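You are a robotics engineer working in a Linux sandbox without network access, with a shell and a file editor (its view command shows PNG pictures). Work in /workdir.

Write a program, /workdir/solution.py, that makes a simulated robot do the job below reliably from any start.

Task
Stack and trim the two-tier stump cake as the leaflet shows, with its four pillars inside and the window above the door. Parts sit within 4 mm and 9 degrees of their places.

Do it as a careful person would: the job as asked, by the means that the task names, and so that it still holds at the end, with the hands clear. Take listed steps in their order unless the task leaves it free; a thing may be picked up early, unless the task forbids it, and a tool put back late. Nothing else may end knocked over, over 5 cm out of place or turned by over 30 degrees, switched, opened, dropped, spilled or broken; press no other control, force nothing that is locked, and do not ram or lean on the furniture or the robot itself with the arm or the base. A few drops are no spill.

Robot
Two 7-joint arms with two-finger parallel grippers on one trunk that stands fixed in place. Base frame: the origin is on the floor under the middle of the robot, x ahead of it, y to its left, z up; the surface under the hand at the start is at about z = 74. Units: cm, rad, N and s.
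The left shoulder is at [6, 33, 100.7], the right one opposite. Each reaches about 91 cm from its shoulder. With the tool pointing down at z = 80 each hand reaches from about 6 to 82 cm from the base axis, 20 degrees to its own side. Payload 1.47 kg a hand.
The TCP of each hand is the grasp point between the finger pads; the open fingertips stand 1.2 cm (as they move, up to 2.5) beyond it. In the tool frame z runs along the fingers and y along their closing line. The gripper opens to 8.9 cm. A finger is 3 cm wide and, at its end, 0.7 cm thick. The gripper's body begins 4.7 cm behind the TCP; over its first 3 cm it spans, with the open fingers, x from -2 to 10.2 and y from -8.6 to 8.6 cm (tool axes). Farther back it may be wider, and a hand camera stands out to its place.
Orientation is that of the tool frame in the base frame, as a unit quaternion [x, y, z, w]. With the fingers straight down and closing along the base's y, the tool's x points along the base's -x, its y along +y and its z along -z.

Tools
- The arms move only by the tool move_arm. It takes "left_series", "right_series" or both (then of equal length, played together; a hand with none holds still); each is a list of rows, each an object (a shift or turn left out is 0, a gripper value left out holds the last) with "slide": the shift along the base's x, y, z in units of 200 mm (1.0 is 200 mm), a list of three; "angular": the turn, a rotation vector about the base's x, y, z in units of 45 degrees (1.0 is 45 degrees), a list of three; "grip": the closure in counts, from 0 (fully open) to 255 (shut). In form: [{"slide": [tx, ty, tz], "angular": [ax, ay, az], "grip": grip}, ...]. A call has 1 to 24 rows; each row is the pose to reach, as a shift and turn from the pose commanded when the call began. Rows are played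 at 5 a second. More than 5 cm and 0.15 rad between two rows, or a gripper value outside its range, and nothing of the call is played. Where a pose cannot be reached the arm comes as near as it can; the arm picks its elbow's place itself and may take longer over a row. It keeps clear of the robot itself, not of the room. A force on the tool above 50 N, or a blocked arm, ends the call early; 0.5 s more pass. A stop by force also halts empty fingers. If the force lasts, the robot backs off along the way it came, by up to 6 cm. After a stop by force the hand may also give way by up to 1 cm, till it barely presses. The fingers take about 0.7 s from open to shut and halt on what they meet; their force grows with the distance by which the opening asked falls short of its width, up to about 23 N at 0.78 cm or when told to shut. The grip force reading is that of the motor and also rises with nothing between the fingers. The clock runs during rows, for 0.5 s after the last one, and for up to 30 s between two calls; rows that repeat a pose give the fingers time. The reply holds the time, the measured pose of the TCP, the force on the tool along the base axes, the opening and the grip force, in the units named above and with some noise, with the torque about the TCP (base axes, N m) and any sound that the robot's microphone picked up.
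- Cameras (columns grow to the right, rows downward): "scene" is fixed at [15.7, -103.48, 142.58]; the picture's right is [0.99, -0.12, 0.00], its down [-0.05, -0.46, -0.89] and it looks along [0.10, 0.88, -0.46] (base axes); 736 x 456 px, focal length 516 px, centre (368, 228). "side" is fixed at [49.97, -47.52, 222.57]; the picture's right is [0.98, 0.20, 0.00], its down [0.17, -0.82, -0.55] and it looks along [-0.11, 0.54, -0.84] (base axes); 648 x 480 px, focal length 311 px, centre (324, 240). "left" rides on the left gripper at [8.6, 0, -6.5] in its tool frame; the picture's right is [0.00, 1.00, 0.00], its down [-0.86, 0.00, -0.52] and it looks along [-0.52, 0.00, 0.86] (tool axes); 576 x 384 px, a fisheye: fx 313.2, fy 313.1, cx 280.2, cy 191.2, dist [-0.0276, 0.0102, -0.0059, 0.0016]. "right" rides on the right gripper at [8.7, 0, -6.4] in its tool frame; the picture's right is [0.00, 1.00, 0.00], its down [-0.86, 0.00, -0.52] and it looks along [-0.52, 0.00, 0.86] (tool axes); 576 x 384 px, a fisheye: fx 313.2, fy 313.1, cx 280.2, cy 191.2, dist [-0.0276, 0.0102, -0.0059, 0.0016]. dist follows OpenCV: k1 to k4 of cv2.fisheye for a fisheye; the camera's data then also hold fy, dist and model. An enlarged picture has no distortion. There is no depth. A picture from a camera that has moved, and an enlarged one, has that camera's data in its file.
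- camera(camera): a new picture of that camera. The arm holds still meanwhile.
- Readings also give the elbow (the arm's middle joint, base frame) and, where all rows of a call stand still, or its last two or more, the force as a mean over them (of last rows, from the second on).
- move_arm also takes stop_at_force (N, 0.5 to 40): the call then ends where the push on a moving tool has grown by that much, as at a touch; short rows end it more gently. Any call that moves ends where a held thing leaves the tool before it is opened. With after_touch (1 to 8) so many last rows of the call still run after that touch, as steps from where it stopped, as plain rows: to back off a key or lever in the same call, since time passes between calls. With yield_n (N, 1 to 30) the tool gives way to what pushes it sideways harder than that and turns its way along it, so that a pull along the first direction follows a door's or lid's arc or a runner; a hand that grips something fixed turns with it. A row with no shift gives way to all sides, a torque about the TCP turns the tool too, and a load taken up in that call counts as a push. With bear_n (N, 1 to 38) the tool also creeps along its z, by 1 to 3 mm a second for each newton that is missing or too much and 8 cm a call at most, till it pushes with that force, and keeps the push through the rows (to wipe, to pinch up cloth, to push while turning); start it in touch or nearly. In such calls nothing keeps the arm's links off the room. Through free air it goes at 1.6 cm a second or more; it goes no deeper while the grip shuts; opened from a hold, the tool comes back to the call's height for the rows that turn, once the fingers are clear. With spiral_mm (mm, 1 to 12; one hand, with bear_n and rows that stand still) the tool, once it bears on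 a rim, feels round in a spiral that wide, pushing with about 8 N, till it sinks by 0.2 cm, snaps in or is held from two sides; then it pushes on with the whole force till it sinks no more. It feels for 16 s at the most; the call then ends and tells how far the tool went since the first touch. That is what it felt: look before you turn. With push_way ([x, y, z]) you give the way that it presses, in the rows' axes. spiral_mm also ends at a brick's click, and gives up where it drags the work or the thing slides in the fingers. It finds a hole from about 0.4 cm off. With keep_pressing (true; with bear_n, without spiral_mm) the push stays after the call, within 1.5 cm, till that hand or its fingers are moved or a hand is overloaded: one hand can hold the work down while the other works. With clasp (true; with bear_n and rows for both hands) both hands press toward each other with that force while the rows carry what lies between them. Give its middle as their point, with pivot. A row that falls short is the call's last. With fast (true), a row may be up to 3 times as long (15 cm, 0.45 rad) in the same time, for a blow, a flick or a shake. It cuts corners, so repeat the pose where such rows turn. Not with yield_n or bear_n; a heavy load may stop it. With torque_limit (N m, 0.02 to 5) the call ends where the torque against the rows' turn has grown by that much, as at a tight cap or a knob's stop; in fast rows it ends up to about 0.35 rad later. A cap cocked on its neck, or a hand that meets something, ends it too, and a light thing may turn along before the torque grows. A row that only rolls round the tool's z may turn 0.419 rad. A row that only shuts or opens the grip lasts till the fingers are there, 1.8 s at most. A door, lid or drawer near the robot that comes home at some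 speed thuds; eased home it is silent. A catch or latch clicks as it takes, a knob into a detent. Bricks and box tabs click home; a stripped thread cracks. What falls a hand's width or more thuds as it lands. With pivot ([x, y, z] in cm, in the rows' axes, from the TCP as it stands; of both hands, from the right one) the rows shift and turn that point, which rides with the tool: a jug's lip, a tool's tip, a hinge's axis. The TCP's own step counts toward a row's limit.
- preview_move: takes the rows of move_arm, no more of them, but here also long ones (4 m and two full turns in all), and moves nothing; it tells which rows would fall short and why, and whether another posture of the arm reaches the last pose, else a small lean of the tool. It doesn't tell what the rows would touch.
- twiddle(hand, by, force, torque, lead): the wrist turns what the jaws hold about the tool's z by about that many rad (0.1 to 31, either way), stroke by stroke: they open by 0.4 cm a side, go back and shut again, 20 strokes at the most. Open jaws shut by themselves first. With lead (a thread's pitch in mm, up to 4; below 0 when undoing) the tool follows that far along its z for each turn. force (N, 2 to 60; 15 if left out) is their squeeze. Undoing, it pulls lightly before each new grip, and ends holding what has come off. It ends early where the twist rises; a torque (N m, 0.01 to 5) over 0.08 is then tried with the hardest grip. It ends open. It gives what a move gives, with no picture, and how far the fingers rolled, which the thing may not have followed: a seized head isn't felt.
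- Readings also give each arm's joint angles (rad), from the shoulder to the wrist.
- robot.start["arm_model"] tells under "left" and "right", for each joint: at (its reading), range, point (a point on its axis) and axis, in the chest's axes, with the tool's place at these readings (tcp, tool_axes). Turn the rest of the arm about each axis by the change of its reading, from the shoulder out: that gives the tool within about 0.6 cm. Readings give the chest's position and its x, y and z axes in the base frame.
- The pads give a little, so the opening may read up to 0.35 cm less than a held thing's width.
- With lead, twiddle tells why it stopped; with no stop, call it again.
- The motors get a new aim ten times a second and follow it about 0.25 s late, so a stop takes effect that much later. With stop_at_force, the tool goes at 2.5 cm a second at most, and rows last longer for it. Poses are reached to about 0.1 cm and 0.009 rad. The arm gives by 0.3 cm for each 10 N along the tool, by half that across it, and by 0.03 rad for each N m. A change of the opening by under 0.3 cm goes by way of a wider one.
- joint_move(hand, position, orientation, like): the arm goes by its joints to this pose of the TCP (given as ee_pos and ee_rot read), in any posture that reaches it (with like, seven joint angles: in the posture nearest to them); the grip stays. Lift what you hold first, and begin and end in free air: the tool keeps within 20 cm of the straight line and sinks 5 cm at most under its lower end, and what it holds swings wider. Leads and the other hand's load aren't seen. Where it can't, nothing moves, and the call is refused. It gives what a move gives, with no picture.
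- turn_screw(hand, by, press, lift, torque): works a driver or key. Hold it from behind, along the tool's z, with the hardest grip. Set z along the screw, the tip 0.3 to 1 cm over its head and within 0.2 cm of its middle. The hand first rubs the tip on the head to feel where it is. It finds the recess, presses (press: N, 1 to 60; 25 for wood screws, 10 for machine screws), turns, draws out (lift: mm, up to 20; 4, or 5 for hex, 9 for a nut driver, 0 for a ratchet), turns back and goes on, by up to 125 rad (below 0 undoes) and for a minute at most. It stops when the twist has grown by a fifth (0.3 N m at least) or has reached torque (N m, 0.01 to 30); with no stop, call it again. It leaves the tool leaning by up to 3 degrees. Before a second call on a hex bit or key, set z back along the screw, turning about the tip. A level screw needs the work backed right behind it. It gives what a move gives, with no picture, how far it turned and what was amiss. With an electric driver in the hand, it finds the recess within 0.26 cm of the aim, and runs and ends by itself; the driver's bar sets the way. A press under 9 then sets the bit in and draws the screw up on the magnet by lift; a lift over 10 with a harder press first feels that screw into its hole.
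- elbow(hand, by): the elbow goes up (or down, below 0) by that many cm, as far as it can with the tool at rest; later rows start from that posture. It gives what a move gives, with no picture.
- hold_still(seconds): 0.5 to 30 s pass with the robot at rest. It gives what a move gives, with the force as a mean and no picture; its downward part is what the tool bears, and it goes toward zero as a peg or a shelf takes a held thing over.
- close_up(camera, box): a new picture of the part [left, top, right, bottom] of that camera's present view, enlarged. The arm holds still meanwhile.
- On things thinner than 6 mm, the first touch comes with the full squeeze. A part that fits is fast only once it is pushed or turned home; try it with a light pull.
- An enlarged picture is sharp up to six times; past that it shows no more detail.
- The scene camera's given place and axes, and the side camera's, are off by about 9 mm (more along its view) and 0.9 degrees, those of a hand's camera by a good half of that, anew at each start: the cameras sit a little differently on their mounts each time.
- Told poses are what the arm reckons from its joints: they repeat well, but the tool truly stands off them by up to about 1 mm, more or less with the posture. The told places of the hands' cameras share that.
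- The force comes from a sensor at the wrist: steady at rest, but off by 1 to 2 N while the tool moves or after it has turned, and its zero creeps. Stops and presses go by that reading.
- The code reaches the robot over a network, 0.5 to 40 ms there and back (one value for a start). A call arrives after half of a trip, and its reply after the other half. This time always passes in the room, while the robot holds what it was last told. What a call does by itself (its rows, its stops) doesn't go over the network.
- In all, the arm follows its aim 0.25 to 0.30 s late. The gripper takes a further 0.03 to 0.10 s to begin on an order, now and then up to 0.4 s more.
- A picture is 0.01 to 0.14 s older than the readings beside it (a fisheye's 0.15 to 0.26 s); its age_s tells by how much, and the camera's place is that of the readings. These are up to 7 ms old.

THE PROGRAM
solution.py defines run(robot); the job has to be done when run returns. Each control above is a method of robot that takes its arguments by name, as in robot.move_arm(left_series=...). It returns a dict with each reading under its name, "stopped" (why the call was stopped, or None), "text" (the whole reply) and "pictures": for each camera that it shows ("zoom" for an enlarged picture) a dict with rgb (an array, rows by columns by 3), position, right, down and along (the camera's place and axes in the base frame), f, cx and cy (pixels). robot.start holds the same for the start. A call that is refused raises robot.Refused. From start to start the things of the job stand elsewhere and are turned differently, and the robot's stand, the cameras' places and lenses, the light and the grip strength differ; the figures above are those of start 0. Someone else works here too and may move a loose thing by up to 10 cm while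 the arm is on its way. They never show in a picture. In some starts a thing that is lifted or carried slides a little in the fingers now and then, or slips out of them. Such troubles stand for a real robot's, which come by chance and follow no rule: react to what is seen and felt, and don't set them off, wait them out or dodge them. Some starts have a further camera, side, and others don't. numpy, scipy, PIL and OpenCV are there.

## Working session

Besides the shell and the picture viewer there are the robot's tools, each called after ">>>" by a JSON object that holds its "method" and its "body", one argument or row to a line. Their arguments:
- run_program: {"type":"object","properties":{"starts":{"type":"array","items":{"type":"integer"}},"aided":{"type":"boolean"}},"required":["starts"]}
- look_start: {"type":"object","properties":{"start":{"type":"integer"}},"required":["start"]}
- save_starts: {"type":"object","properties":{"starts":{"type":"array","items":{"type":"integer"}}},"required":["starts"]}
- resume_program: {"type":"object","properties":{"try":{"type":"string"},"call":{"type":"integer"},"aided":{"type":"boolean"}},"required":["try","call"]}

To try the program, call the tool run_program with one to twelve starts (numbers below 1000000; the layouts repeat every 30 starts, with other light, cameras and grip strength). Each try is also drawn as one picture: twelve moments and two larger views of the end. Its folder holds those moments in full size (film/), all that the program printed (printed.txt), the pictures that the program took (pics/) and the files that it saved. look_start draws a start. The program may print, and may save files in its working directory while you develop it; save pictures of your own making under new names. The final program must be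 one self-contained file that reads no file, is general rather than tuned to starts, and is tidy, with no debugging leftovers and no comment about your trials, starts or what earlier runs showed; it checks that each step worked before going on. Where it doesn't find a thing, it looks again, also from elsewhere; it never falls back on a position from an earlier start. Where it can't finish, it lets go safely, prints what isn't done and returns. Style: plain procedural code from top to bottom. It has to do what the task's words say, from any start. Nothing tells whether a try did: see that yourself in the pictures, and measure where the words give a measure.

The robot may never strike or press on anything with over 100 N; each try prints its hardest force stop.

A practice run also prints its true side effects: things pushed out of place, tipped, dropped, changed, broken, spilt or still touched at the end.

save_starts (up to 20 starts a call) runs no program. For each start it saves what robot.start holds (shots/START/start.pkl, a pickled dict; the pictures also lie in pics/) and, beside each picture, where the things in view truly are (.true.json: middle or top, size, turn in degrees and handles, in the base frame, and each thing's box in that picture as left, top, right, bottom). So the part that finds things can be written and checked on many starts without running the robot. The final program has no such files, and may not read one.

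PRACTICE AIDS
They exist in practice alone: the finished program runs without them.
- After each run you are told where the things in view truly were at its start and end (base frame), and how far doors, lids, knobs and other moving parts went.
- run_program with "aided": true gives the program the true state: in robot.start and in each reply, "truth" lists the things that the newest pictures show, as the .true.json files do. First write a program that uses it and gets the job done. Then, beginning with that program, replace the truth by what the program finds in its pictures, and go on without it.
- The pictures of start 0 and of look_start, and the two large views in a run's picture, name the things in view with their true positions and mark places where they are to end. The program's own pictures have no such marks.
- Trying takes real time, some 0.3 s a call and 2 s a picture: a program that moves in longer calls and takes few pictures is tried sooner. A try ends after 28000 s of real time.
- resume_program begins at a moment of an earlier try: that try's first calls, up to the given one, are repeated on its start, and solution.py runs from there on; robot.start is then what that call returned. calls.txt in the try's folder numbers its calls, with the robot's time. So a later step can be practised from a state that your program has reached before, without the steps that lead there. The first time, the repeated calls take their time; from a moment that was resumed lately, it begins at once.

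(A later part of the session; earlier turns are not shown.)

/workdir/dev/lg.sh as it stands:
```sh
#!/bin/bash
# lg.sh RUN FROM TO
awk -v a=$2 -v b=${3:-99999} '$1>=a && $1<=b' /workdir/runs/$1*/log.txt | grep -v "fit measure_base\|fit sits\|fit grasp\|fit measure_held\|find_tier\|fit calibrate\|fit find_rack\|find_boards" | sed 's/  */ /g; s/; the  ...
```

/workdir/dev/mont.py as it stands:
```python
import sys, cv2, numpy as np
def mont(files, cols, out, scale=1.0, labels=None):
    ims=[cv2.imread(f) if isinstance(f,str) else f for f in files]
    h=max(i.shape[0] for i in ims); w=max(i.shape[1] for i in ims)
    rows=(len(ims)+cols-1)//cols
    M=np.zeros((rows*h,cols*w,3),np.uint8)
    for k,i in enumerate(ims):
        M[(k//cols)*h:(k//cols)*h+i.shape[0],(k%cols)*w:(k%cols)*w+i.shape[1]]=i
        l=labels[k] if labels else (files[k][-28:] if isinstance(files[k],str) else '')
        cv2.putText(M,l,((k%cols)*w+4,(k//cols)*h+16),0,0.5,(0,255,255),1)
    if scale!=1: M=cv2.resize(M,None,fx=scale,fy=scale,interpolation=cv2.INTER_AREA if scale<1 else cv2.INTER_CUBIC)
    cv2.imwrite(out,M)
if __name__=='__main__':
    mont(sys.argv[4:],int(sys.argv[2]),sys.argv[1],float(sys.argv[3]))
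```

>>> {"method": "run_program", "body": {
  "starts": [0,1,2,3,4,7,11,14,17,19],
  "aided": true
}}

```text
start 0: the program ran to its end; ended at 987 s after 578 calls; force stops 0; side effects: none; picture: runs/015_start0/film.png
truly, at the start (base frame, cm): large stump tier middle [54.8, 4.3, 79.1], turned -176.0 degrees; cake pillar middle [68.6, 39.9, 79.1], turned -83.0 degrees; cake pillar middle [69.3, 34.7, 79.1], turned -83.0 degrees; cake pillar middle [69.9, 29.5, 79.1], turned -83.0 degrees; cake pillar middle [70.6, 24.4, 79.1], turned -83.0 degrees; small stump tier middle [66.3, -20.3, 80.6], turned -86.0 degrees; beeswax candle middle [63.7, 34.4, 78.2], turned -83.0 degrees; beeswax candle middle [64.2, 30.4, 78.2], turned -83.0 degrees; beeswax candle middle [64.7, 26.4, 78.2], turned -83.0 degrees; marzipan toadstool middle [67.6, 49.9, 75.0], turned 49.0 degrees; marzipan toadstool middle [49.7, 40.0, 75.0], turned 96.0 degrees; marzipan shelf fungus middle [62.4, -35.2, 74.7], turned 160.0 degrees; marzipan shelf fungus middle [52.6, -18.0, 75.5], turned -52.0 degrees; marzipan shelf fungus middle [42.4, -40.2, 74.7], turned -146.0 degrees; marzipan fairy door middle [51.0, 23.1, 77.0], turned 69.0 degrees; marble door board middle [48.2, 30.0, 74.4], turned -90.0 degrees
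truly, at the end (base frame, cm): large stump tier middle [54.8, 4.3, 79.1], turned -176.0 degrees; cake pillar middle [57.2, 0.4, 79.8], turned -141.0 degrees; cake pillar middle [53.1, 0.0, 79.8], turned -154.0 degrees; cake pillar middle [56.9, 4.5, 79.8], turned -152.0 degrees; cake pillar middle [52.7, 4.2, 79.8], turned -72.0 degrees; small stump tier middle [55.0, 2.3, 87.0], turned -175.0 degrees; beeswax candle middle [54.9, 3.8, 92.4], turned 104.0 degrees; beeswax candle middle [57.5, 2.1, 92.4], turned 156.0 degrees; beeswax candle middle [52.5, 1.7, 92.4], turned 49.0 degrees; marzipan toadstool middle [49.4, 9.7, 85.1], turned 93.0 degrees; marzipan toadstool middle [59.7, 10.2, 85.1], turned -164.0 degrees; marzipan shelf fungus middle [45.8, 7.2, 78.2], turned -108.0 degrees; marzipan shelf fungus middle [47.6, 10.5, 81.0], turned -131.0 degrees; marzipan shelf fungus middle [61.0, 11.5, 80.4], turned 139.0 degrees; marzipan fairy door middle [54.0, 14.0, 77.8], turned -176.0 degrees
The cake is stacked and trimmed.
calls 578 sim 987 real 1105 robot 957 flags 7 ['glide -> FALSE', 'free_move -> FAILED right to [57.6, 8.19, 97.9] h150.0 t175.', 'measure_base -> False ERR [-0.05, 0.21, 0.07] yaw -176/-176 ', 'insert -> FALSE']

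start 1: the program ran to its end; ended at 919 s after 544 calls; force stops 0; side effects: none; picture: runs/015_start1/film.png
truly, at the start (base frame, cm): large stump tier middle [46.5, -5.0, 79.1], turned -92.0 degrees; cake pillar middle [59.3, 31.3, 79.1], turned -88.0 degrees; cake pillar middle [59.5, 26.1, 79.1], turned -88.0 degrees; cake pillar middle [59.6, 20.9, 79.1], turned -88.0 degrees; cake pillar middle [59.7, 15.7, 79.1], turned -88.0 degrees; small stump tier middle [50.9, -36.1, 80.6], turned -88.0 degrees; beeswax candle middle [53.9, 26.3, 78.2], turned -88.0 degrees; beeswax candle middle [54.0, 22.3, 78.2], turned -88.0 degrees; beeswax candle middle [54.1, 18.3, 78.2], turned -88.0 degrees; marzipan toadstool middle [30.6, 14.4, 75.0], turned -157.0 degrees; marzipan toadstool middle [45.9, 37.7, 75.0], turned 122.0 degrees; marzipan shelf fungus middle [35.5, -32.6, 75.5], turned 176.0 degrees; marzipan shelf fungus middle [27.9, -41.0, 74.7], turned -78.0 degrees; marzipan shelf fungus middle [38.4, -51.8, 74.7], turned -147.0 degrees; marzipan fairy door middle [40.7, 29.1, 76.6], turned -159.0 degrees; marble door board middle [38.2, 20.0, 74.4], turned -90.0 degrees
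truly, at the end (base frame, cm): large stump tier middle [46.5, -5.0, 79.1], turned -92.0 degrees; cake pillar middle [50.6, -3.1, 79.8], turned -142.0 degrees; cake pillar middle [50.4, -7.2, 79.8], turned -114.0 degrees; cake pillar middle [46.4, -2.9, 79.8], turned -34.0 degrees; cake pillar middle [46.2, -7.1, 79.8], turned -115.0 degrees; small stump tier middle [48.5, -5.0, 87.0], turned -92.0 degrees; beeswax candle middle [47.2, -5.0, 92.4], turned 59.0 degrees; beeswax candle middle [49.1, -2.6, 92.4], turned 74.0 degrees; beeswax candle middle [48.8, -7.5, 92.4], turned -47.0 degrees; marzipan toadstool middle [40.6, -9.7, 85.1], turned 55.0 degrees; marzipan toadstool middle [41.1, 0.4, 85.1], turned 105.0 degrees; marzipan shelf fungus middle [40.1, 2.0, 80.4], turned -137.0 degrees; marzipan shelf fungus middle [39.5, -11.5, 81.0], turned -47.0 degrees; marzipan shelf fungus middle [42.5, -13.6, 78.2], turned -24.0 degrees; marzipan fairy door middle [37.2, -4.7, 77.8], turned -92.0 degrees; marble marzipan board middle [39.1, -32.4, 74.4], turned -91.0 degrees
The cake is stacked and trimmed.
calls 544 sim 919 real 970 robot 856 flags 2 ['plan_for -> right fam3 c4.9 final False w6.0 pick [26.51, -4', 'inspect -> FALSE']

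start 2: the program ran to its end; ended at 850 s after 521 calls; force stops 0; side effects: none; picture: runs/015_start2/film.png
truly, at the start (base frame, cm): large stump tier middle [59.9, 4.0, 79.1], turned -91.0 degrees; cake pillar middle [64.4, 40.1, 79.1], turned -93.0 degrees; cake pillar middle [64.2, 34.9, 79.1], turned -93.0 degrees; cake pillar middle [63.9, 29.7, 79.1], turned -93.0 degrees; cake pillar middle [63.7, 24.5, 79.1], turned -93.0 degrees; small stump tier middle [65.3, -22.0, 80.6], turned -69.0 degrees; beeswax candle middle [58.6, 35.6, 78.2], turned -93.0 degrees; beeswax candle middle [58.4, 31.6, 78.2], turned -93.0 degrees; beeswax candle middle [58.2, 27.6, 78.2], turned -93.0 degrees; marzipan toadstool middle [47.6, 29.8, 75.8], turned 166.0 degrees; marzipan toadstool middle [71.5, 33.8, 75.0], turned 11.0 degrees; marzipan shelf fungus middle [46.7, -36.9, 75.2], turned 96.0 degrees; marzipan shelf fungus middle [47.5, -29.6, 75.7], turned -110.0 degrees; marzipan shelf fungus middle [59.1, -36.5, 75.3], turned 47.0 degrees; marzipan fairy door middle [40.2, 13.2, 76.6], turned 60.0 degrees; marble marzipan board middle [52.2, -28.4, 74.4], turned -85.0 degrees
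truly, at the end (base frame, cm): large stump tier middle [59.9, 4.0, 79.1], turned -91.0 degrees; cake pillar middle [64.1, 6.1, 79.8], turned -43.0 degrees; cake pillar middle [64.0, 1.9, 79.8], turned -59.0 degrees; cake pillar middle [59.9, 6.0, 79.8], turned -105.0 degrees; cake pillar middle [59.7, 1.9, 79.8], turned -115.0 degrees; small stump tier middle [62.0, 4.0, 87.0], turned -91.0 degrees; beeswax candle middle [60.7, 4.0, 92.4], turned -1.0 degrees; beeswax candle middle [62.5, 6.3, 92.4], turned 28.0 degrees; beeswax candle middle [62.4, 1.6, 92.4], turned 59.0 degrees; marzipan toadstool middle [54.1, -1.0, 85.1], turned 148.0 degrees; marzipan toadstool middle [54.5, 9.3, 85.1], turned 30.0 degrees; marzipan shelf fungus middle [53.1, -2.7, 81.0], turned -45.0 degrees; marzipan shelf fungus middle [53.4, 10.8, 80.4], turned -136.0 degrees; marzipan shelf fungus middle [56.3, -4.8, 78.2], turned -23.0 degrees; marzipan fairy door middle [50.6, 4.1, 77.8], turned -91.0 degrees; marble door board middle [46.8, 33.8, 74.4], turned -70.0 degrees
The cake is stacked and trimmed.
calls 521 sim 850 real 886 robot 795 flags 1 ['plan_for -> right fam24 c2.7 final False w5.0 pick [40.53, 1']

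start 3: the program ran to its end; ended at 673 s after 400 calls; force stops 0; side effects: none; picture: runs/015_start3/film.png
truly, at the start (base frame, cm): large stump tier middle [52.7, -10.0, 79.1], turned -90.0 degrees; cake pillar middle [61.8, 27.5, 79.1], turned -84.0 degrees; cake pillar middle [62.4, 22.4, 79.1], turned -84.0 degrees; cake pillar middle [63.0, 17.2, 79.1], turned -84.0 degrees; cake pillar middle [63.5, 12.0, 79.1], turned -84.0 degrees; small stump tier middle [61.5, -38.8, 80.6], turned -97.0 degrees; beeswax candle middle [56.8, 22.1, 78.2], turned -84.0 degrees; beeswax candle middle [57.2, 18.1, 78.2], turned -84.0 degrees; beeswax candle middle [57.7, 14.2, 78.2], turned -84.0 degrees; marzipan toadstool middle [63.1, 6.1, 75.0], turned 100.0 degrees; marzipan toadstool middle [43.8, 24.6, 75.5], turned 91.0 degrees; marzipan shelf fungus middle [33.6, -28.0, 74.7], turned -105.0 degrees; marzipan shelf fungus middle [44.4, -28.2, 75.5], turned 168.0 degrees; marzipan shelf fungus middle [46.9, -58.7, 74.7], turned -165.0 degrees; marzipan fairy door middle [38.5, 21.7, 77.4], turned 26.0 degrees; marble marzipan board middle [42.2, -38.5, 74.4], turned -90.0 degrees
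truly, at the end (base frame, cm): large stump tier middle [52.7, -10.0, 79.1], turned -90.0 degrees; small stump tier middle [54.7, -10.0, 87.0], turned -90.0 degrees; beeswax candle middle [56.8, 22.1, 78.2], turned -84.0 degrees; beeswax candle middle [57.2, 18.1, 78.2], turned -84.0 degrees; beeswax candle middle [57.7, 14.2, 78.2], turned -84.0 degrees; marzipan toadstool middle [63.1, 6.1, 75.0], turned 100.0 degrees; marzipan toadstool middle [43.8, 24.6, 75.5], turned 91.0 degrees; marzipan shelf fungus middle [33.6, -28.0, 74.7], turned -105.0 degrees; marzipan shelf fungus middle [46.0, -16.7, 81.0], turned -45.0 degrees; marzipan shelf fungus middle [49.1, -18.8, 78.2], turned -22.0 degrees; marzipan fairy door middle [43.4, -10.0, 77.8], turned -90.0 degrees; marble marzipan board middle [42.2, -38.5, 74.4], turned -90.0 degrees
Not done: fungus, toadstool, toadstool, candle, candle, candle
calls 400 sim 672 real 681 robot 602 flags 5 ['inspect -> FALSE', 'inspect -> FALSE', 'inspect -> FALSE', 'locate -> FALSE']

start 4: the program ran to its end; ended at 889 s after 537 calls; force stops 0; side effects: none; picture: runs/015_start4/film.png
truly, at the start (base frame, cm): large stump tier middle [52.0, -0.1, 79.1], turned -89.0 degrees; cake pillar middle [63.2, 40.9, 79.1], turned -88.0 degrees; cake pillar middle [63.4, 35.7, 79.1], turned -88.0 degrees; cake pillar middle [63.6, 30.5, 79.1], turned -88.0 degrees; cake pillar middle [63.8, 25.3, 79.1], turned -88.0 degrees; small stump tier middle [61.6, -31.9, 80.6], turned -111.0 degrees; beeswax candle middle [57.8, 35.9, 78.2], turned -88.0 degrees; beeswax candle middle [57.9, 31.9, 78.2], turned -88.0 degrees; beeswax candle middle [58.1, 27.9, 78.2], turned -88.0 degrees; marzipan toadstool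 middle [35.6, 28.8, 75.0], turned 47.0 degrees; marzipan toadstool middle [49.1, 18.5, 75.0], turned 178.0 degrees; marzipan shelf fungus middle [33.0, -9.4, 74.7], turned 39.0 degrees; marzipan shelf fungus middle [58.1, -17.8, 74.7], turned -90.0 degrees; marzipan shelf fungus middle [47.9, -45.7, 74.7], turned 179.0 degrees; marzipan fairy door middle [47.7, 37.6, 76.6], turned -144.0 degrees; marble door board middle [43.8, 27.4, 74.4], turned -115.0 degrees
truly, at the end (base frame, cm): large stump tier middle [52.0, -0.1, 79.1], turned -89.0 degrees; cake pillar middle [56.1, 2.2, 79.8], turned -119.0 degrees; cake pillar middle [56.2, -2.1, 79.8], turned -116.0 degrees; cake pillar middle [51.9, 2.0, 79.8], turned -115.0 degrees; cake pillar middle [52.0, -2.1, 79.8], turned -117.0 degrees; small stump tier middle [54.1, 0.0, 87.0], turned -88.0 degrees; beeswax candle middle [52.7, -0.1, 92.4], turned 106.0 degrees; beeswax candle middle [54.5, 2.4, 92.4], turned 31.0 degrees; beeswax candle middle [54.6, -2.4, 92.4], turned 94.0 degrees; marzipan toadstool middle [46.4, -5.2, 85.1], turned 111.0 degrees; marzipan toadstool middle [46.5, 5.0, 85.1], turned 74.0 degrees; marzipan shelf fungus middle [45.2, 6.5, 80.4], turned -134.0 degrees; marzipan shelf fungus middle [45.4, -6.9, 81.0], turned -44.0 degrees; marzipan shelf fungus middle [48.6, -8.9, 78.2], turned -22.0 degrees; marzipan fairy door middle [42.7, -0.2, 77.8], turned -90.0 degrees; marble marzipan board middle [42.2, -28.5, 74.4], turned -90.0 degrees
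The cake is stacked and trimmed.
calls 537 sim 889 real 927 robot 824 flags 1 ['inspect -> FALSE']

start 7: the program ran to its end; ended at 2057 s after 1356 calls; force stops 0; side effects: none; picture: runs/015_start7/film.png
truly, at the start (base frame, cm): large stump tier middle [51.8, 3.6, 79.1], turned -90.0 degrees; cake pillar middle [60.9, 38.8, 79.1], turned -93.0 degrees; cake pillar middle [60.6, 33.6, 79.1], turned -93.0 degrees; cake pillar middle [60.4, 28.4, 79.1], turned -93.0 degrees; cake pillar middle [60.1, 23.2, 79.1], turned -93.0 degrees; small stump tier middle [58.1, -26.0, 80.6], turned -66.0 degrees; beeswax candle middle [55.1, 34.3, 78.2], turned -93.0 degrees; beeswax candle middle [54.8, 30.3, 78.2], turned -93.0 degrees; beeswax candle middle [54.6, 26.3, 78.2], turned -93.0 degrees; marzipan toadstool middle [34.4, 17.8, 75.0], turned 164.0 degrees; marzipan toadstool middle [41.4, 20.7, 75.0], turned 105.0 degrees; marzipan shelf fungus middle [33.9, -36.5, 74.7], turned 41.0 degrees; marzipan shelf fungus middle [39.5, -25.1, 75.5], turned 74.0 degrees; marzipan shelf fungus middle [33.8, -13.2, 74.7], turned 89.0 degrees; marzipan fairy door middle [56.4, 48.5, 76.6], turned -69.0 degrees; marble door board middle [43.2, 30.0, 74.4], turned -90.0 degrees
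truly, at the end (base frame, cm): large stump tier middle [51.8, 3.7, 79.1], turned -90.0 degrees; cake pillar middle [56.0, 5.8, 79.8], turned -106.0 degrees; cake pillar middle [56.0, 1.5, 79.8], turned -110.0 degrees; cake pillar middle [51.8, 5.8, 79.8], turned -119.0 degrees; cake pillar middle [51.7, 1.5, 79.8], turned -155.0 degrees; small stump tier middle [53.8, 3.7, 87.0], turned -90.0 degrees; beeswax candle middle [55.1, 34.3, 78.2], turned -93.0 degrees; beeswax candle middle [54.8, 30.3, 78.2], turned -93.0 degrees; beeswax candle middle [54.6, 26.3, 78.2], turned -93.0 degrees; marzipan toadstool middle [34.4, 17.8, 75.0], turned 164.0 degrees; marzipan toadstool middle [41.4, 20.7, 75.0], turned 105.0 degrees; marzipan shelf fungus middle [48.2, -5.2, 78.2], turned -23.0 degrees; marzipan shelf fungus middle [39.4, -25.1, 75.5], turned 74.0 degrees; marzipan shelf fungus middle [33.7, -13.2, 74.7], turned 90.0 degrees; marzipan fairy door middle [42.3, 3.6, 77.8], turned -89.0 degrees; marble door board middle [43.2, 30.0, 74.4], turned -90.0 degrees
Not done: fungus, fungus, toadstool, toadstool, candle, candle, candle
calls 1356 sim 2057 real 2638 robot 2487 flags 35 ['feel_in -> FAILED', 'feel_in -> FAILED', 'insert -> FALSE', 'plan_for -> right fam13 c2.3 final False w5.7 pick [34.86, -']

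start 11: the program ran to its end; ended at 840 s after 519 calls; force stops 0; side effects: none; picture: runs/015_start11/film.png
truly, at the start (base frame, cm): large stump tier middle [58.4, 6.2, 79.1], turned -88.0 degrees; cake pillar middle [65.8, 41.5, 79.1], turned -90.0 degrees; cake pillar middle [65.8, 36.3, 79.1], turned -90.0 degrees; cake pillar middle [65.9, 31.1, 79.1], turned -90.0 degrees; cake pillar middle [65.9, 25.9, 79.1], turned -90.0 degrees; small stump tier middle [64.5, -18.2, 80.6], turned -72.0 degrees; beeswax candle middle [60.2, 36.7, 78.2], turned -90.0 degrees; beeswax candle middle [60.2, 32.7, 78.2], turned -90.0 degrees; beeswax candle middle [60.3, 28.7, 78.2], turned -90.0 degrees; marzipan toadstool middle [39.2, 26.9, 75.0], turned -145.0 degrees; marzipan toadstool middle [78.0, 31.1, 75.0], turned 96.0 degrees; marzipan shelf fungus middle [39.0, 15.8, 74.7], turned -40.0 degrees; marzipan shelf fungus middle [41.9, -41.6, 74.7], turned 71.0 degrees; marzipan shelf fungus middle [46.7, -26.8, 75.5], turned -20.0 degrees; marzipan fairy door middle [48.4, 40.8, 76.6], turned 84.0 degrees; marble door board middle [48.2, 30.0, 74.4], turned -90.0 degrees
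truly, at the end (base frame, cm): large stump tier middle [58.4, 6.2, 79.1], turned -88.0 degrees; cake pillar middle [62.4, 8.4, 79.8], turned -118.0 degrees; cake pillar middle [62.6, 4.3, 79.8], turned -117.0 degrees; cake pillar middle [58.3, 8.2, 79.8], turned -111.0 degrees; cake pillar middle [58.4, 4.2, 79.8], turned -91.0 degrees; small stump tier middle [60.4, 6.3, 87.0], turned -88.0 degrees; beeswax candle middle [59.0, 6.2, 92.4], turned 48.0 degrees; beeswax candle middle [60.7, 8.6, 92.4], turned 94.0 degrees; beeswax candle middle [60.9, 4.0, 92.4], turned 2.0 degrees; marzipan toadstool middle [52.9, 1.1, 85.1], turned 152.0 degrees; marzipan toadstool middle [52.7, 11.2, 85.1], turned 108.0 degrees; marzipan shelf fungus middle [51.5, 12.7, 80.4], turned -133.0 degrees; marzipan shelf fungus middle [55.1, -2.7, 78.2], turned -21.0 degrees; marzipan shelf fungus middle [51.9, -0.8, 81.0], turned -43.0 degrees; marzipan fairy door middle [49.1, 6.0, 77.8], turned -88.0 degrees; marble door board middle [48.2, 30.0, 74.4], turned -90.0 degrees
The cake is stacked and trimmed.
calls 519 sim 840 real 914 robot 807 flags 1 ['plan_for -> left fam480 c4.3 final False w2.5 pick [76.7, 30']

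start 14: the program ran to its end; ended at 1069 s after 627 calls; force stops 0; side effects: none; picture: runs/015_start14/film.png
truly, at the start (base frame, cm): large stump tier middle [62.7, 5.0, 79.1], turned -90.0 degrees; cake pillar middle [70.3, 40.8, 79.1], turned -89.0 degrees; cake pillar middle [70.4, 35.6, 79.1], turned -89.0 degrees; cake pillar middle [70.5, 30.4, 79.1], turned -89.0 degrees; cake pillar middle [70.5, 25.2, 79.1], turned -89.0 degrees; small stump tier middle [70.6, -19.5, 80.6], turned -86.0 degrees; beeswax candle middle [64.8, 36.0, 78.2], turned -89.0 degrees; beeswax candle middle [64.8, 32.0, 78.2], turned -89.0 degrees; beeswax candle middle [64.9, 28.0, 78.2], turned -89.0 degrees; marzipan toadstool middle [86.1, 31.9, 75.0], turned 62.0 degrees; marzipan toadstool middle [52.5, 35.9, 75.8], turned 76.0 degrees; marzipan shelf fungus middle [47.3, -13.6, 75.5], turned -108.0 degrees; marzipan shelf fungus middle [44.5, 15.6, 74.7], turned 81.0 degrees; marzipan shelf fungus middle [43.7, -25.4, 74.7], turned -31.0 degrees; marzipan fairy door middle [57.0, 22.9, 77.0], turned 87.0 degrees; marble door board middle [54.6, 30.5, 74.4], turned -104.0 degrees
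truly, at the end (base frame, cm): large stump tier middle [62.7, 5.0, 79.1], turned -90.0 degrees; small stump tier middle [64.8, 5.0, 87.0], turned -89.0 degrees; beeswax candle middle [63.4, 4.9, 92.4], turned 0.0 degrees; beeswax candle middle [65.2, 7.3, 92.4], turned 31.0 degrees; beeswax candle middle [65.4, 2.6, 92.4], turned -149.0 degrees; marzipan toadstool middle [57.1, 10.2, 85.1], turned 122.0 degrees; marzipan toadstool middle [57.0, -0.1, 85.1], turned 107.0 degrees; marzipan shelf fungus middle [56.0, -1.8, 81.0], turned -45.0 degrees; marzipan shelf fungus middle [59.2, -3.8, 78.2], turned -22.0 degrees; marzipan shelf fungus middle [55.9, 11.7, 80.4], turned -135.0 degrees; marzipan fairy door middle [53.4, 4.9, 77.8], turned -90.0 degrees
The cake is stacked and trimmed.
calls 627 sim 1068 real 1135 robot 997 flags 4 ['plan_for -> right fam12 c3.8 final False w5.0 pick [56.85, 2', 'inspect -> FALSE', 'plan_for -> right fam7 c0.8 final False w6.0 pick [45.68, 15', 'plan_for -> left fam600 c7.5 final False w4.4 pick [86.77, 3']

start 17: the program ran to its end; ended at 830 s after 537 calls; force stops 0; side effects: none; picture: runs/015_start17/film.png
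truly, at the start (base frame, cm): large stump tier middle [54.0, 4.0, 79.1], turned -88.0 degrees; cake pillar middle [64.5, 40.2, 79.1], turned -90.0 degrees; cake pillar middle [64.4, 35.0, 79.1], turned -90.0 degrees; cake pillar middle [64.4, 29.8, 79.1], turned -90.0 degrees; cake pillar middle [64.3, 24.6, 79.1], turned -90.0 degrees; small stump tier middle [56.9, -37.7, 77.6], turned 151.0 degrees; beeswax candle middle [58.8, 35.5, 78.2], turned -90.0 degrees; beeswax candle middle [58.8, 31.5, 78.2], turned -90.0 degrees; beeswax candle middle [58.8, 27.5, 78.2], turned -90.0 degrees; marzipan toadstool middle [50.6, 47.1, 75.0], turned -81.0 degrees; marzipan toadstool middle [34.5, 20.0, 75.0], turned 15.0 degrees; marzipan shelf fungus middle [35.3, 6.6, 74.7], turned 150.0 degrees; marzipan shelf fungus middle [45.8, -23.5, 75.5], turned -52.0 degrees; marzipan shelf fungus middle [41.1, -35.9, 75.5], turned 135.0 degrees; marzipan fairy door middle [49.6, 32.9, 77.4], turned -131.0 degrees; marble door board middle [46.0, 29.4, 74.4], turned -90.0 degrees
truly, at the end (base frame, cm): large stump tier middle [54.0, 4.0, 79.1], turned -89.0 degrees; cake pillar middle [58.1, 6.2, 79.8], turned -175.0 degrees; cake pillar middle [58.2, 2.0, 79.8], turned -94.0 degrees; cake pillar middle [53.8, 6.1, 79.8], turned -98.0 degrees; cake pillar middle [54.0, 1.9, 79.8], turned -88.0 degrees; small stump tier middle [56.0, 4.0, 87.0], turned -87.0 degrees; beeswax candle middle [54.7, 4.0, 92.4], turned -86.0 degrees; beeswax candle middle [56.3, 6.4, 92.4], turned -148.0 degrees; beeswax candle middle [56.6, 1.5, 92.4], turned 167.0 degrees; marzipan toadstool middle [48.3, 9.0, 85.1], turned 108.0 degrees; marzipan toadstool middle [48.4, -1.2, 85.1],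 turned 80.0 degrees; marzipan shelf fungus middle [47.1, 10.5, 80.4], turned -134.0 degrees; marzipan shelf fungus middle [47.5, -3.0, 81.0], turned -43.0 degrees; marzipan shelf fungus middle [50.7, -4.9, 78.2], turned -21.0 degrees; marzipan fairy door middle [44.7, 3.7, 77.8], turned -88.0 degrees; marble door board middle [46.0, 29.4, 74.4], turned -90.0 degrees
The cake is stacked and trimmed.
calls 537 sim 830 real 895 robot 812 flags 0 []

start 19: the program ran to its end; ended at 794 s after 486 calls; force stops 0; side effects: none; picture: runs/015_start19/film.png
truly, at the start (base frame, cm): large stump tier middle [62.0, 5.8, 79.1], turned -87.0 degrees; cake pillar middle [73.6, 43.4, 79.1], turned -86.0 degrees; cake pillar middle [73.9, 38.2, 79.1], turned -86.0 degrees; cake pillar middle [74.3, 33.0, 79.1], turned -86.0 degrees; cake pillar middle [74.6, 27.8, 79.1], turned -86.0 degrees; small stump tier middle [70.7, -19.4, 80.6], turned -89.0 degrees; beeswax candle middle [68.3, 38.2, 78.2], turned -86.0 degrees; beeswax candle middle [68.6, 34.2, 78.2], turned -86.0 degrees; beeswax candle middle [68.8, 30.3, 78.2], turned -86.0 degrees; marzipan toadstool middle [47.3, 43.2, 75.0], turned -43.0 degrees; marzipan toadstool middle [57.6, 27.6, 75.8], turned -141.0 degrees; marzipan shelf fungus middle [72.0, -31.3, 74.7], turned -127.0 degrees; marzipan shelf fungus middle [45.9, -26.4, 75.1], turned -102.0 degrees; marzipan shelf fungus middle [58.0, -27.3, 75.4], turned 131.0 degrees; marzipan fairy door middle [43.1, 10.1, 76.6], turned 4.0 degrees; marble door board middle [56.9, 29.6, 74.4], turned -55.0 degrees
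truly, at the end (base frame, cm): large stump tier middle [62.0, 5.8, 79.1], turned -87.0 degrees; cake pillar middle [66.0, 8.1, 79.8], turned -108.0 degrees; cake pillar middle [66.1, 3.8, 79.8], turned -118.0 degrees; cake pillar middle [61.8, 7.8, 79.8], turned -140.0 degrees; cake pillar middle [62.0, 3.6, 79.8], turned -166.0 degrees; small stump tier middle [64.0, 5.8, 87.0], turned -87.0 degrees; beeswax candle middle [62.6, 5.7, 92.4], turned -56.0 degrees; beeswax candle middle [64.3, 8.3, 92.4], turned -86.0 degrees; beeswax candle middle [64.5, 3.5, 92.4], turned 19.0 degrees; marzipan toadstool middle [56.2, 10.7, 85.1], turned 5.0 degrees; marzipan toadstool middle [56.5, 0.4, 85.1], turned 136.0 degrees; marzipan shelf fungus middle [58.9, -3.2, 78.2], turned -20.0 degrees; marzipan shelf fungus middle [54.9, 12.1, 80.4], turned -132.0 degrees; marzipan shelf fungus middle [55.7, -1.3, 81.0], turned -42.0 degrees; marzipan fairy door middle [52.7, 5.3, 77.8], turned -87.0 degrees
The cake is stacked and trimmed.
calls 486 sim 794 real 857 robot 760 flags 0 []
```

```bash
cd /workdir/dev; ./lg.sh 015_start3 300 | head -60; echo; ./lg.sh 015_start3 59 60 | grep recog
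```

```text
 305 520 measure_base -> True ERR [-0.19, 0.11, 0.08] yaw -90/-90 tilt 0/0
 310 535 measure_held -> True ERR [-0.06, 0.12, -0.01] yaw -45/-45 tilt 0/1
 313 540 feel_in -> in at [0.06, -2.17, -0.05, -0.4, 0.2, -0.2]
 315 545 stop touch 3 [45.0, -17.73, 83.38] F [-0.4, -0.4, 0.0]
 315 545 push_home -> True end [0.03, 0.05, -0.01, 0.0, 0.1, -0.1]
 318 548 sits -> home [0.03, -0.02, 0.03, 2.4, 0.1, -0.4] ERR [-0.09, 0.04, 0.13] yaw -45/-45 tilt 2/3
 318 548 fit_part === fungus
 327 562 inspect -> FALSE
 327 562 take_stock 
 351 590 find_rack -> [59.78, 19.52, 74.02] h-83.7 t0.0
 351 590 recognise -> fungus [33.43, -27.9, 74.57] h-105.7 t4.3 0.37 n2
 351 590 recognise -> toadstool [43.29, 23.37, 75.04] h-142.0 t61.3 0.30 n4
 351 590 recognise -> toadstool [62.09, 6.07, 74.92] h-170.9 t73.0 0.51 n4
 363 614 inspect -> FALSE
 363 614 take_stock 
 385 643 find_rack -> [59.73, 19.56, 74.02] h-83.5 t0.0
 385 643 recognise -> fungus [33.61, -28.0, 74.67] h-105.3 t4.8 0.39 n4
 385 643 recognise -> toadstool [42.99, 23.66, 75.28] h-154.9 t65.9 0.27 n3
 385 643 recognise -> toadstool [62.04, 6.06, 74.94] h-169.0 t75.1 0.56 n3
 395 664 inspect -> FALSE
 395 664 locate -> FALSE
 395 664 fit_part -> FAILED
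```

```bash
cd /workdir/dev && grep -n "=== " ../runs/015_start7/log.txt | tail -3; ./lg.sh 015_start7 235 480 | cut -c1-150 | head -90
```

```text
105: 206   325 fit_part === door
182: 338   518 fit_part === fungus
204: 395   616 fit_part === fungus
 235 371 measure_held -> True ERR [0.13, 0.21, -0.08] yaw -90/-92 tilt 0/2
 238 376 stop touch 2.5 [37.92, 3.48, 79.0] F [-0.5, -0.1, -0.4]
 240 377 measure_held -> True ERR [0.28, 0.15, 0.06] yaw -90/-92 tilt 0/2
 242 381 stop touch 2.5 [37.96, 3.37, 79.01] F [-0.8, 0.0, -0.5]
 244 382 measure_held -> True ERR [0.14, 0.23, 0.28] yaw -90/-92 tilt 0/1
 245 384 stop touch 4 [37.38, 3.36, 78.74] F [0.3, 0.2, 0.3]
 246 385 stop touch 2.5 [37.51, 3.43, 78.78] F [0.0, -0.1, -0.1]
 248 386 measure_held -> True ERR [0.06, 0.15, 0.24] yaw -90/-91 tilt 0/2
 251 391 stop touch 2.5 [37.93, 3.36, 78.95] F [-0.5, -0.3, -0.4]
 253 393 measure_held -> True ERR [0.12, 0.23, 0.28] yaw -90/-91 tilt 0/2
 254 394 stop touch 4 [37.39, 3.32, 78.78] F [-0.2, 0.1, 0.7]
 255 395 stop touch 2.5 [37.51, 3.42, 78.77] F [0.2, 0.2, 0.3]
 257 397 measure_held -> True ERR [0.08, 0.23, 0.25] yaw -90/-91 tilt 0/2
 260 401 stop touch 2.5 [37.94, 3.41, 79.18] F [-0.7, -0.3, -0.5]
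 261 403 feel_in -> FAILED
 266 409 measure_base -> True ERR [0.07, 0.14, 0.13] yaw -90/-90 tilt 0/0
 270 415 measure_held -> True ERR [0.09, 0.19, 0.18] yaw -89/-91 tilt 0/2
 272 417 stop touch 4 [37.14, 3.45, 78.78] F [-0.2, 0.2, 0.0]
 273 421 stop touch 2.5 [38.17, 3.4, 78.79] F [-0.2, 0.2, -0.2]
 275 422 measure_held -> True ERR [0.12, 0.2, 0.24] yaw -90/-91 tilt 0/2
 277 425 stop touch 2.5 [37.95, 3.41, 78.94] F [-0.6, 0.0, 0.0]
 279 427 measure_held -> True ERR [0.14, 0.25, 0.2] yaw -89/-91 tilt 0/2
 280 428 stop touch 4 [37.3, 3.38, 78.77] F [-0.2, 0.1, -0.4]
 281 431 stop touch 2.5 [37.98, 3.41, 78.79] F [0.0, 0.4, 0.5]
 283 432 measure_held -> True ERR [0.11, 0.16, 0.25] yaw -89/-91 tilt 0/2
 285 436 stop touch 2.5 [37.96, 3.51, 79.05] F [-0.6, 0.0, -0.2]
 287 437 measure_held -> True ERR [0.13, 0.17, 0.23] yaw -90/-91 tilt 0/2
 288 439 stop touch 4 [37.4, 3.41, 78.77] F [-0.2, 0.2, 0.1]
 289 440 stop touch 2.5 [37.4, 3.41, 78.77] F [0.2, 0.0, 0.7]
 291 441 measure_held -> True ERR [0.07, 0.21, 0.24] yaw -90/-91 tilt 0/2
 294 446 stop touch 2.5 [37.94, 3.43, 79.2] F [-0.5, 0.2, -0.5]
 295 448 feel_in -> FAILED
 296 448 insert -> FALSE
 296 448 set_down [56.63, 48.83, 76.67] h-67.3 t2.2
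 300 457 measure_held -> True ERR [-0.03, 0.3, 0.25] yaw -67/-69 tilt 2/2
 302 461 stop touch 2.5 [55.04, 47.91, 77.67] F [0.1, 0.1, 0.0]
 310 471 recognise -> door [56.7, 48.7, 76.8] h-67.9 t1.4 0.81 n2
 310 471 plan_for -> left fam3 c5.4 final True w4.4 pick [54.83, 47.92, 77.61] h-158.1 t170.1 put [40.54, 3.66, 78.94] h-179.6 t170.0
 319 487 grasp -> True open 3.36 gf 17.1 at [56.75, 48.88, 76.81] h-67.0 t1.1 ERR [0.05, 0.29, 0.11] yaw -67/-69 tilt 1/0
 324 497 measure_base -> True ERR [0.05, 0.14, 0.14] yaw -90/-90 tilt 0/0
 328 503 measure_held -> True ERR [0.2, 0.12, 0.15] yaw -89/-91 tilt 0/1
 331 508 stop touch 2.5 [38.2, 3.49, 78.89] F [0.1, -0.1, -1.7]
 331 508 feel_in -> in at [-0.01, -2.33, -0.07, -0.0, 0.1, 0.1]
 332 509 stop touch 4 [38.16, 3.47, 78.92] F [-0.7, 0.4, -1.0]
 335 514 stop touch 3 [40.5, 3.53, 78.86] F [1.7, 1.7, -0.1]
 335 514 push_home -> True end [-0.04, -0.02, -0.08, 0.5, 0.1, 0.1]
 338 518 sits -> home [-0.03, -0.15, 0.01, -0.3, -0.6, 0.5] ERR [0.1, 0.09, 0.25] yaw -89/-90 tilt 1/0
 338 518 fit_part === fungus
 348 529 recognise -> fungus [34.02, -36.38, 74.57] h40.7 t0.3 0.95 n2
 348 529 plan_for -> right fam13 c2.3 final False w5.7 pick [34.86, -37.34, 76.49] h-19.3 t179.7 put [38.26, -48.32, 76.5] h-15.0 t180.0
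 356 551 grasp -> True open 4.24 gf 14.1 at [33.99, -36.38, 74.58] h41.0 t0.3 ERR [0.18, 0.02, 0.02] yaw 41/41 tilt 0/0
 358 554 set_down [37.36, -47.42, 74.57] h45.0 t0.0
 360 556 measure_held -> True ERR [0.09, -0.05, -0.05] yaw 45/45 tilt 0/1
 362 561 stop touch 2.5 [38.32, -48.37, 76.47] F [-0.2, 0.2, 0.3]
 369 571 recognise -> fungus [37.47, -47.42, 74.55] h44.1 t0.5 0.93 n2
 369 571 plan_for -> right fam0 c1.7 final True w6.0 pick [38.79, -48.75, 76.54] h-45.9 t175.6 put [47.73, -6.69, 80.28] h-111.5 t176.0
 377 586 grasp -> True open 4.48 gf 12.7 at [37.41, -47.4, 74.56] h44.4 t0.5 ERR [0.1, 0.01, 0.01] yaw 44/44 tilt 1/0
 383 597 measure_base -> True ERR [0.14, 0.03, 0.12] yaw -90/-90 tilt 0/0
 387 603 measure_held -> True ERR [0.09, -0.02, 0.03] yaw -22/-23 tilt 0/0
 390 609 feel_in -> in at [-0.05, -2.18, -0.01, -0.3, -0.3, -0.2]
 392 613 stop touch 3 [47.62, -6.81, 80.19] F [0.1, -0.6, -0.7]
 392 613 push_home -> True end [-0.0, -0.0, -0.03, 0.1, 0.2, 0.3]
 395 616 sits -> home [-0.0, -0.0, -0.13, 2.1, -0.1, -0.4] ERR [0.17, -0.06, 0.08] yaw -22/-23 tilt 2/3
 395 616 fit_part === fungus
 407 634 recognise -> fungus [33.83, -13.2, 74.61] h89.6 t0.3 0.91 n2
 407 634 plan_for -> left fam0 c2.2 final True w6.0 pick [35.68, -13.21, 76.62] h-0.4 t176.3 put [44.11, -4.32, 82.99] h-134.6 t176.0
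 416 651 grasp -> True open 4.48 gf 13.5 at [33.76, -13.3, 74.62] h89.9 t0.1 ERR [0.08, -0.1, 0.07] yaw 90/89 tilt 0/0
 421 661 measure_base -> True ERR [0.1, 0.11, 0.13] yaw -90/-90 tilt 0/0
 424 665 measure_held -> True ERR [-0.01, 0.09, 0.24] yaw -44/-45 tilt 0/1
 427 670 stop touch 2.5 [42.3, -6.43, 82.88] F [-1.1, 0.2, 0.0]
 429 671 measure_held -> True ERR [0.07, 0.18, 0.22] yaw -44/-45 tilt 0/0
 431 675 stop touch 2.5 [42.38, -6.2, 83.02] F [-0.7, 0.8, -0.1]
 433 677 measure_held -> True ERR [0.02, 0.14, 0.18] yaw -44/-45 tilt 0/0
 435 680 stop touch 2.5 [42.26, -6.54, 82.78] F [-0.8, -0.7, 0.0]
 437 682 measure_held -> True ERR [0.04, 0.12, 0.2] yaw -44/-45 tilt 0/1
 439 685 stop touch 2.5 [42.22, -6.48, 83.18] F [-0.1, -0.6, 0.2]
 441 687 measure_held -> True ERR [0.03, 0.19, 0.24] yaw -44/-45 tilt 0/1
 443 691 stop touch 2.5 [42.26, -6.54, 82.59] F [-0.8, -0.3, 0.0]
 445 692 measure_held -> True ERR [0.02, 0.19, 0.22] yaw -44/-45 tilt 0/1
 447 696 stop touch 2.5 [42.21, -6.52, 83.28] F [-0.7, -0.8, 0.2]
 448 698 feel_in -> FAILED
 453 704 measure_base -> True ERR [0.05, 0.1, 0.13] yaw -90/-90 tilt 0/0
 456 708 measure_held -> True ERR [0.01, 0.14, 0.23] yaw -44/-45 tilt 0/1
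 459 713 stop touch 2.5 [42.32, -6.35, 82.89] F [-1.0, 0.1, -0.2]
 461 715 measure_held -> True ERR [0.0, 0.17, 0.24] yaw -44/-45 tilt 0/1
 463 719 stop touch 2.5 [42.34, -6.23, 83.06] F [-0.7, 0.5, -0.2]
 465 720 measure_held -> True ERR [0.06, 0.12, 0.18] yaw -44/-45 tilt 0/1
 467 724 stop touch 2.5 [42.39, -6.27, 82.77] F [-0.6, 0.2, 0.3]
 469 726 measure_held -> True ERR [0.02, 0.08, 0.21] yaw -44/-45 tilt 1/2
 471 729 stop touch 2.5 [42.16, -6.42, 83.21] F [-1.0, -0.5, -0.6]
```

```bash
cd /workdir/dev && R=../runs/015_start7; python3 mont.py ../pics/m1.png 3 0.7 $R/f0421_measure_base.jpg $R/f0424_measure_held.jpg $R/f0429_measure_held.jpg $R/f0445_measure_held.jpg $R/f0240_measure_held*.jpg $R/f0248_measure_held.jpg; ls $R | grep -c jpg; ./lg.sh 015_start7 480 | grep -v "stop touch\|measure_held" | cut -c1-150 | head -50; ./lg.sh 015_start7 0 60 | head -4
```

```text
242
 480 742 feel_in -> FAILED
 481 743 insert -> FALSE
 481 743 set_down [33.76, -13.3, 74.62] h89.9 t0.1
 501 776 recognise -> fungus [39.59, -25.08, 75.33] h74.4 t0.3 0.98 n2
 501 776 plan_for -> left fam1 c4.2 final True w6.0 pick [41.24, -25.55, 77.22] h-15.6 t179.7 put [44.19, -4.2, 82.9] h-134.1 t180.0
 515 800 grasp -> True open 4.48 gf 13.1 at [39.53, -25.15, 75.35] h74.7 t0.5 ERR [0.15, -0.08, -0.0] yaw 75/74 tilt 0/0
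 520 808 measure_base -> True ERR [0.08, 0.11, 0.13] yaw -90/-90 tilt 0/0
 526 819 feel_in -> in at [-0.04, -2.35, -0.07, 0.1, 0.0, -0.0]
 535 828 push_home -> False end [0.0, -2.43, 0.11, -0.1, 0.1, -0.0]
 540 835 measure_base -> True ERR [0.06, 0.1, 0.14] yaw -90/-90 tilt 0/0
 546 845 feel_in -> in at [-0.06, -2.34, 0.01, 0.0, 0.1, 0.1]
 555 854 push_home -> False end [0.08, -2.61, 0.13, 0.2, -0.2, -0.0]
 556 856 insert -> FALSE
 556 856 set_down [39.53, -25.15, 75.35] h74.7 t0.5
 575 885 recognise -> fungus [33.75, -13.26, 74.5] h89.9 t2.1 0.74 n2
 575 885 plan_for -> left fam22 c2.2 final True w5.5 pick [35.54, -13.29, 76.56] h-0.1 t177.9 put [44.09, -4.31, 83.01] h-134.1 t176.0
 588 908 grasp -> True open 4.48 gf 12.6 at [33.69, -13.39, 74.51] h89.9 t1.9 ERR [0.11, -0.09, -0.04] yaw 90/89 tilt 2/0
 593 917 measure_base -> True ERR [0.07, 0.13, 0.14] yaw -90/-90 tilt 0/0
 620 955 feel_in -> FAILED
 625 962 measure_base -> True ERR [0.07, 0.12, 0.15] yaw -90/-90 tilt 0/0
 652 1000 feel_in -> FAILED
 653 1001 insert -> FALSE
 653 1001 set_down [33.69, -13.39, 74.51] h89.9 t1.9
 673 1033 recognise -> fungus [39.61, -25.09, 75.32] h73.8 t1.2 0.84 n2
 673 1033 plan_for -> left fam45 c4.6 final True w6.0 pick [41.28, -25.55, 77.39] h-16.2 t178.8 put [44.21, -4.18, 83.12] h-134.1 t180.0
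 687 1054 grasp -> True open 4.48 gf 13.8 at [39.51, -25.13, 75.34] h74.5 t1.3 ERR [0.13, -0.07, -0.02] yaw 74/74 tilt 1/0
 692 1064 measure_base -> True ERR [0.08, 0.14, 0.15] yaw -90/-90 tilt 0/0
 719 1102 feel_in -> FAILED
 724 1109 measure_base -> True ERR [0.06, 0.1, 0.15] yaw -90/-90 tilt 0/0
 751 1148 feel_in -> FAILED
 752 1149 insert -> FALSE
 752 1149 set_down [39.51, -25.13, 75.34] h74.5 t1.3
 772 1180 recognise -> fungus [33.7, -13.25, 74.52] h90.3 t1.1 0.95 n2
 772 1180 plan_for -> left fam1 c1.8 final True w6.0 pick [35.36, -13.25, 76.45] h0.3 t178.9 put [44.21, -4.19, 82.92] h-134.1 t180.0
 785 1204 grasp -> True open 4.48 gf 12.8 at [33.64, -13.36, 74.54] h90.6 t0.9 ERR [0.06, -0.16, -0.01] yaw 91/90 tilt 1/0
 790 1214 measure_base -> True ERR [0.07, 0.12, 0.15] yaw -90/-90 tilt 0/0
 817 1252 feel_in -> FAILED
 822 1259 measure_base -> True ERR [0.09, 0.13, 0.16] yaw -90/-90 tilt 0/0
 849 1298 feel_in -> FAILED
 850 1298 insert -> FALSE
 850 1298 set_down [33.64, -13.36, 74.54] h90.6 t0.9
 870 1331 recognise -> fungus [39.57, -25.06, 75.33] h73.5 t0.8 0.85 n2
 870 1331 plan_for -> left fam89 c4.4 final True w6.0 pick [41.22, -25.52, 77.61] h-16.5 t179.2 put [44.23, -4.17, 83.33] h-134.1 t180.0
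 884 1353 grasp -> True open 4.48 gf 12.9 at [39.5, -25.14, 75.34] h74.2 t0.9 ERR [0.12, -0.07, -0.01] yaw 74/74 tilt 1/0
 889 1362 measure_base -> True ERR [0.07, 0.12, 0.16] yaw -90/-90 tilt 0/0
 916 1400 feel_in -> FAILED
 921 1407 measure_base -> True ERR [0.09, 0.13, 0.15] yaw -90/-90 tilt 0/0
 948 1444 feel_in -> FAILED
 949 1446 insert -> FALSE
 949 1446 set_down [39.5, -25.14, 75.34] h74.2 t0.9
 0 0 find_leaflet -> [68.2, 3.5, 74.0] h0.0 t0.0
 20 25 calibrate -> right [51.94, 3.67, 84.22] h-90.1 t0.0 mount [0.69, -0.22, 0.01, 0.2, 0.3, -0.2]
 44 56 calibrate -> left [51.98, 3.72, 83.93] h-89.7 t0.0 mount [-0.04, 0.28, 1.0, -0.2, 0.1, -0.9]
 44 56 take_stock 
```

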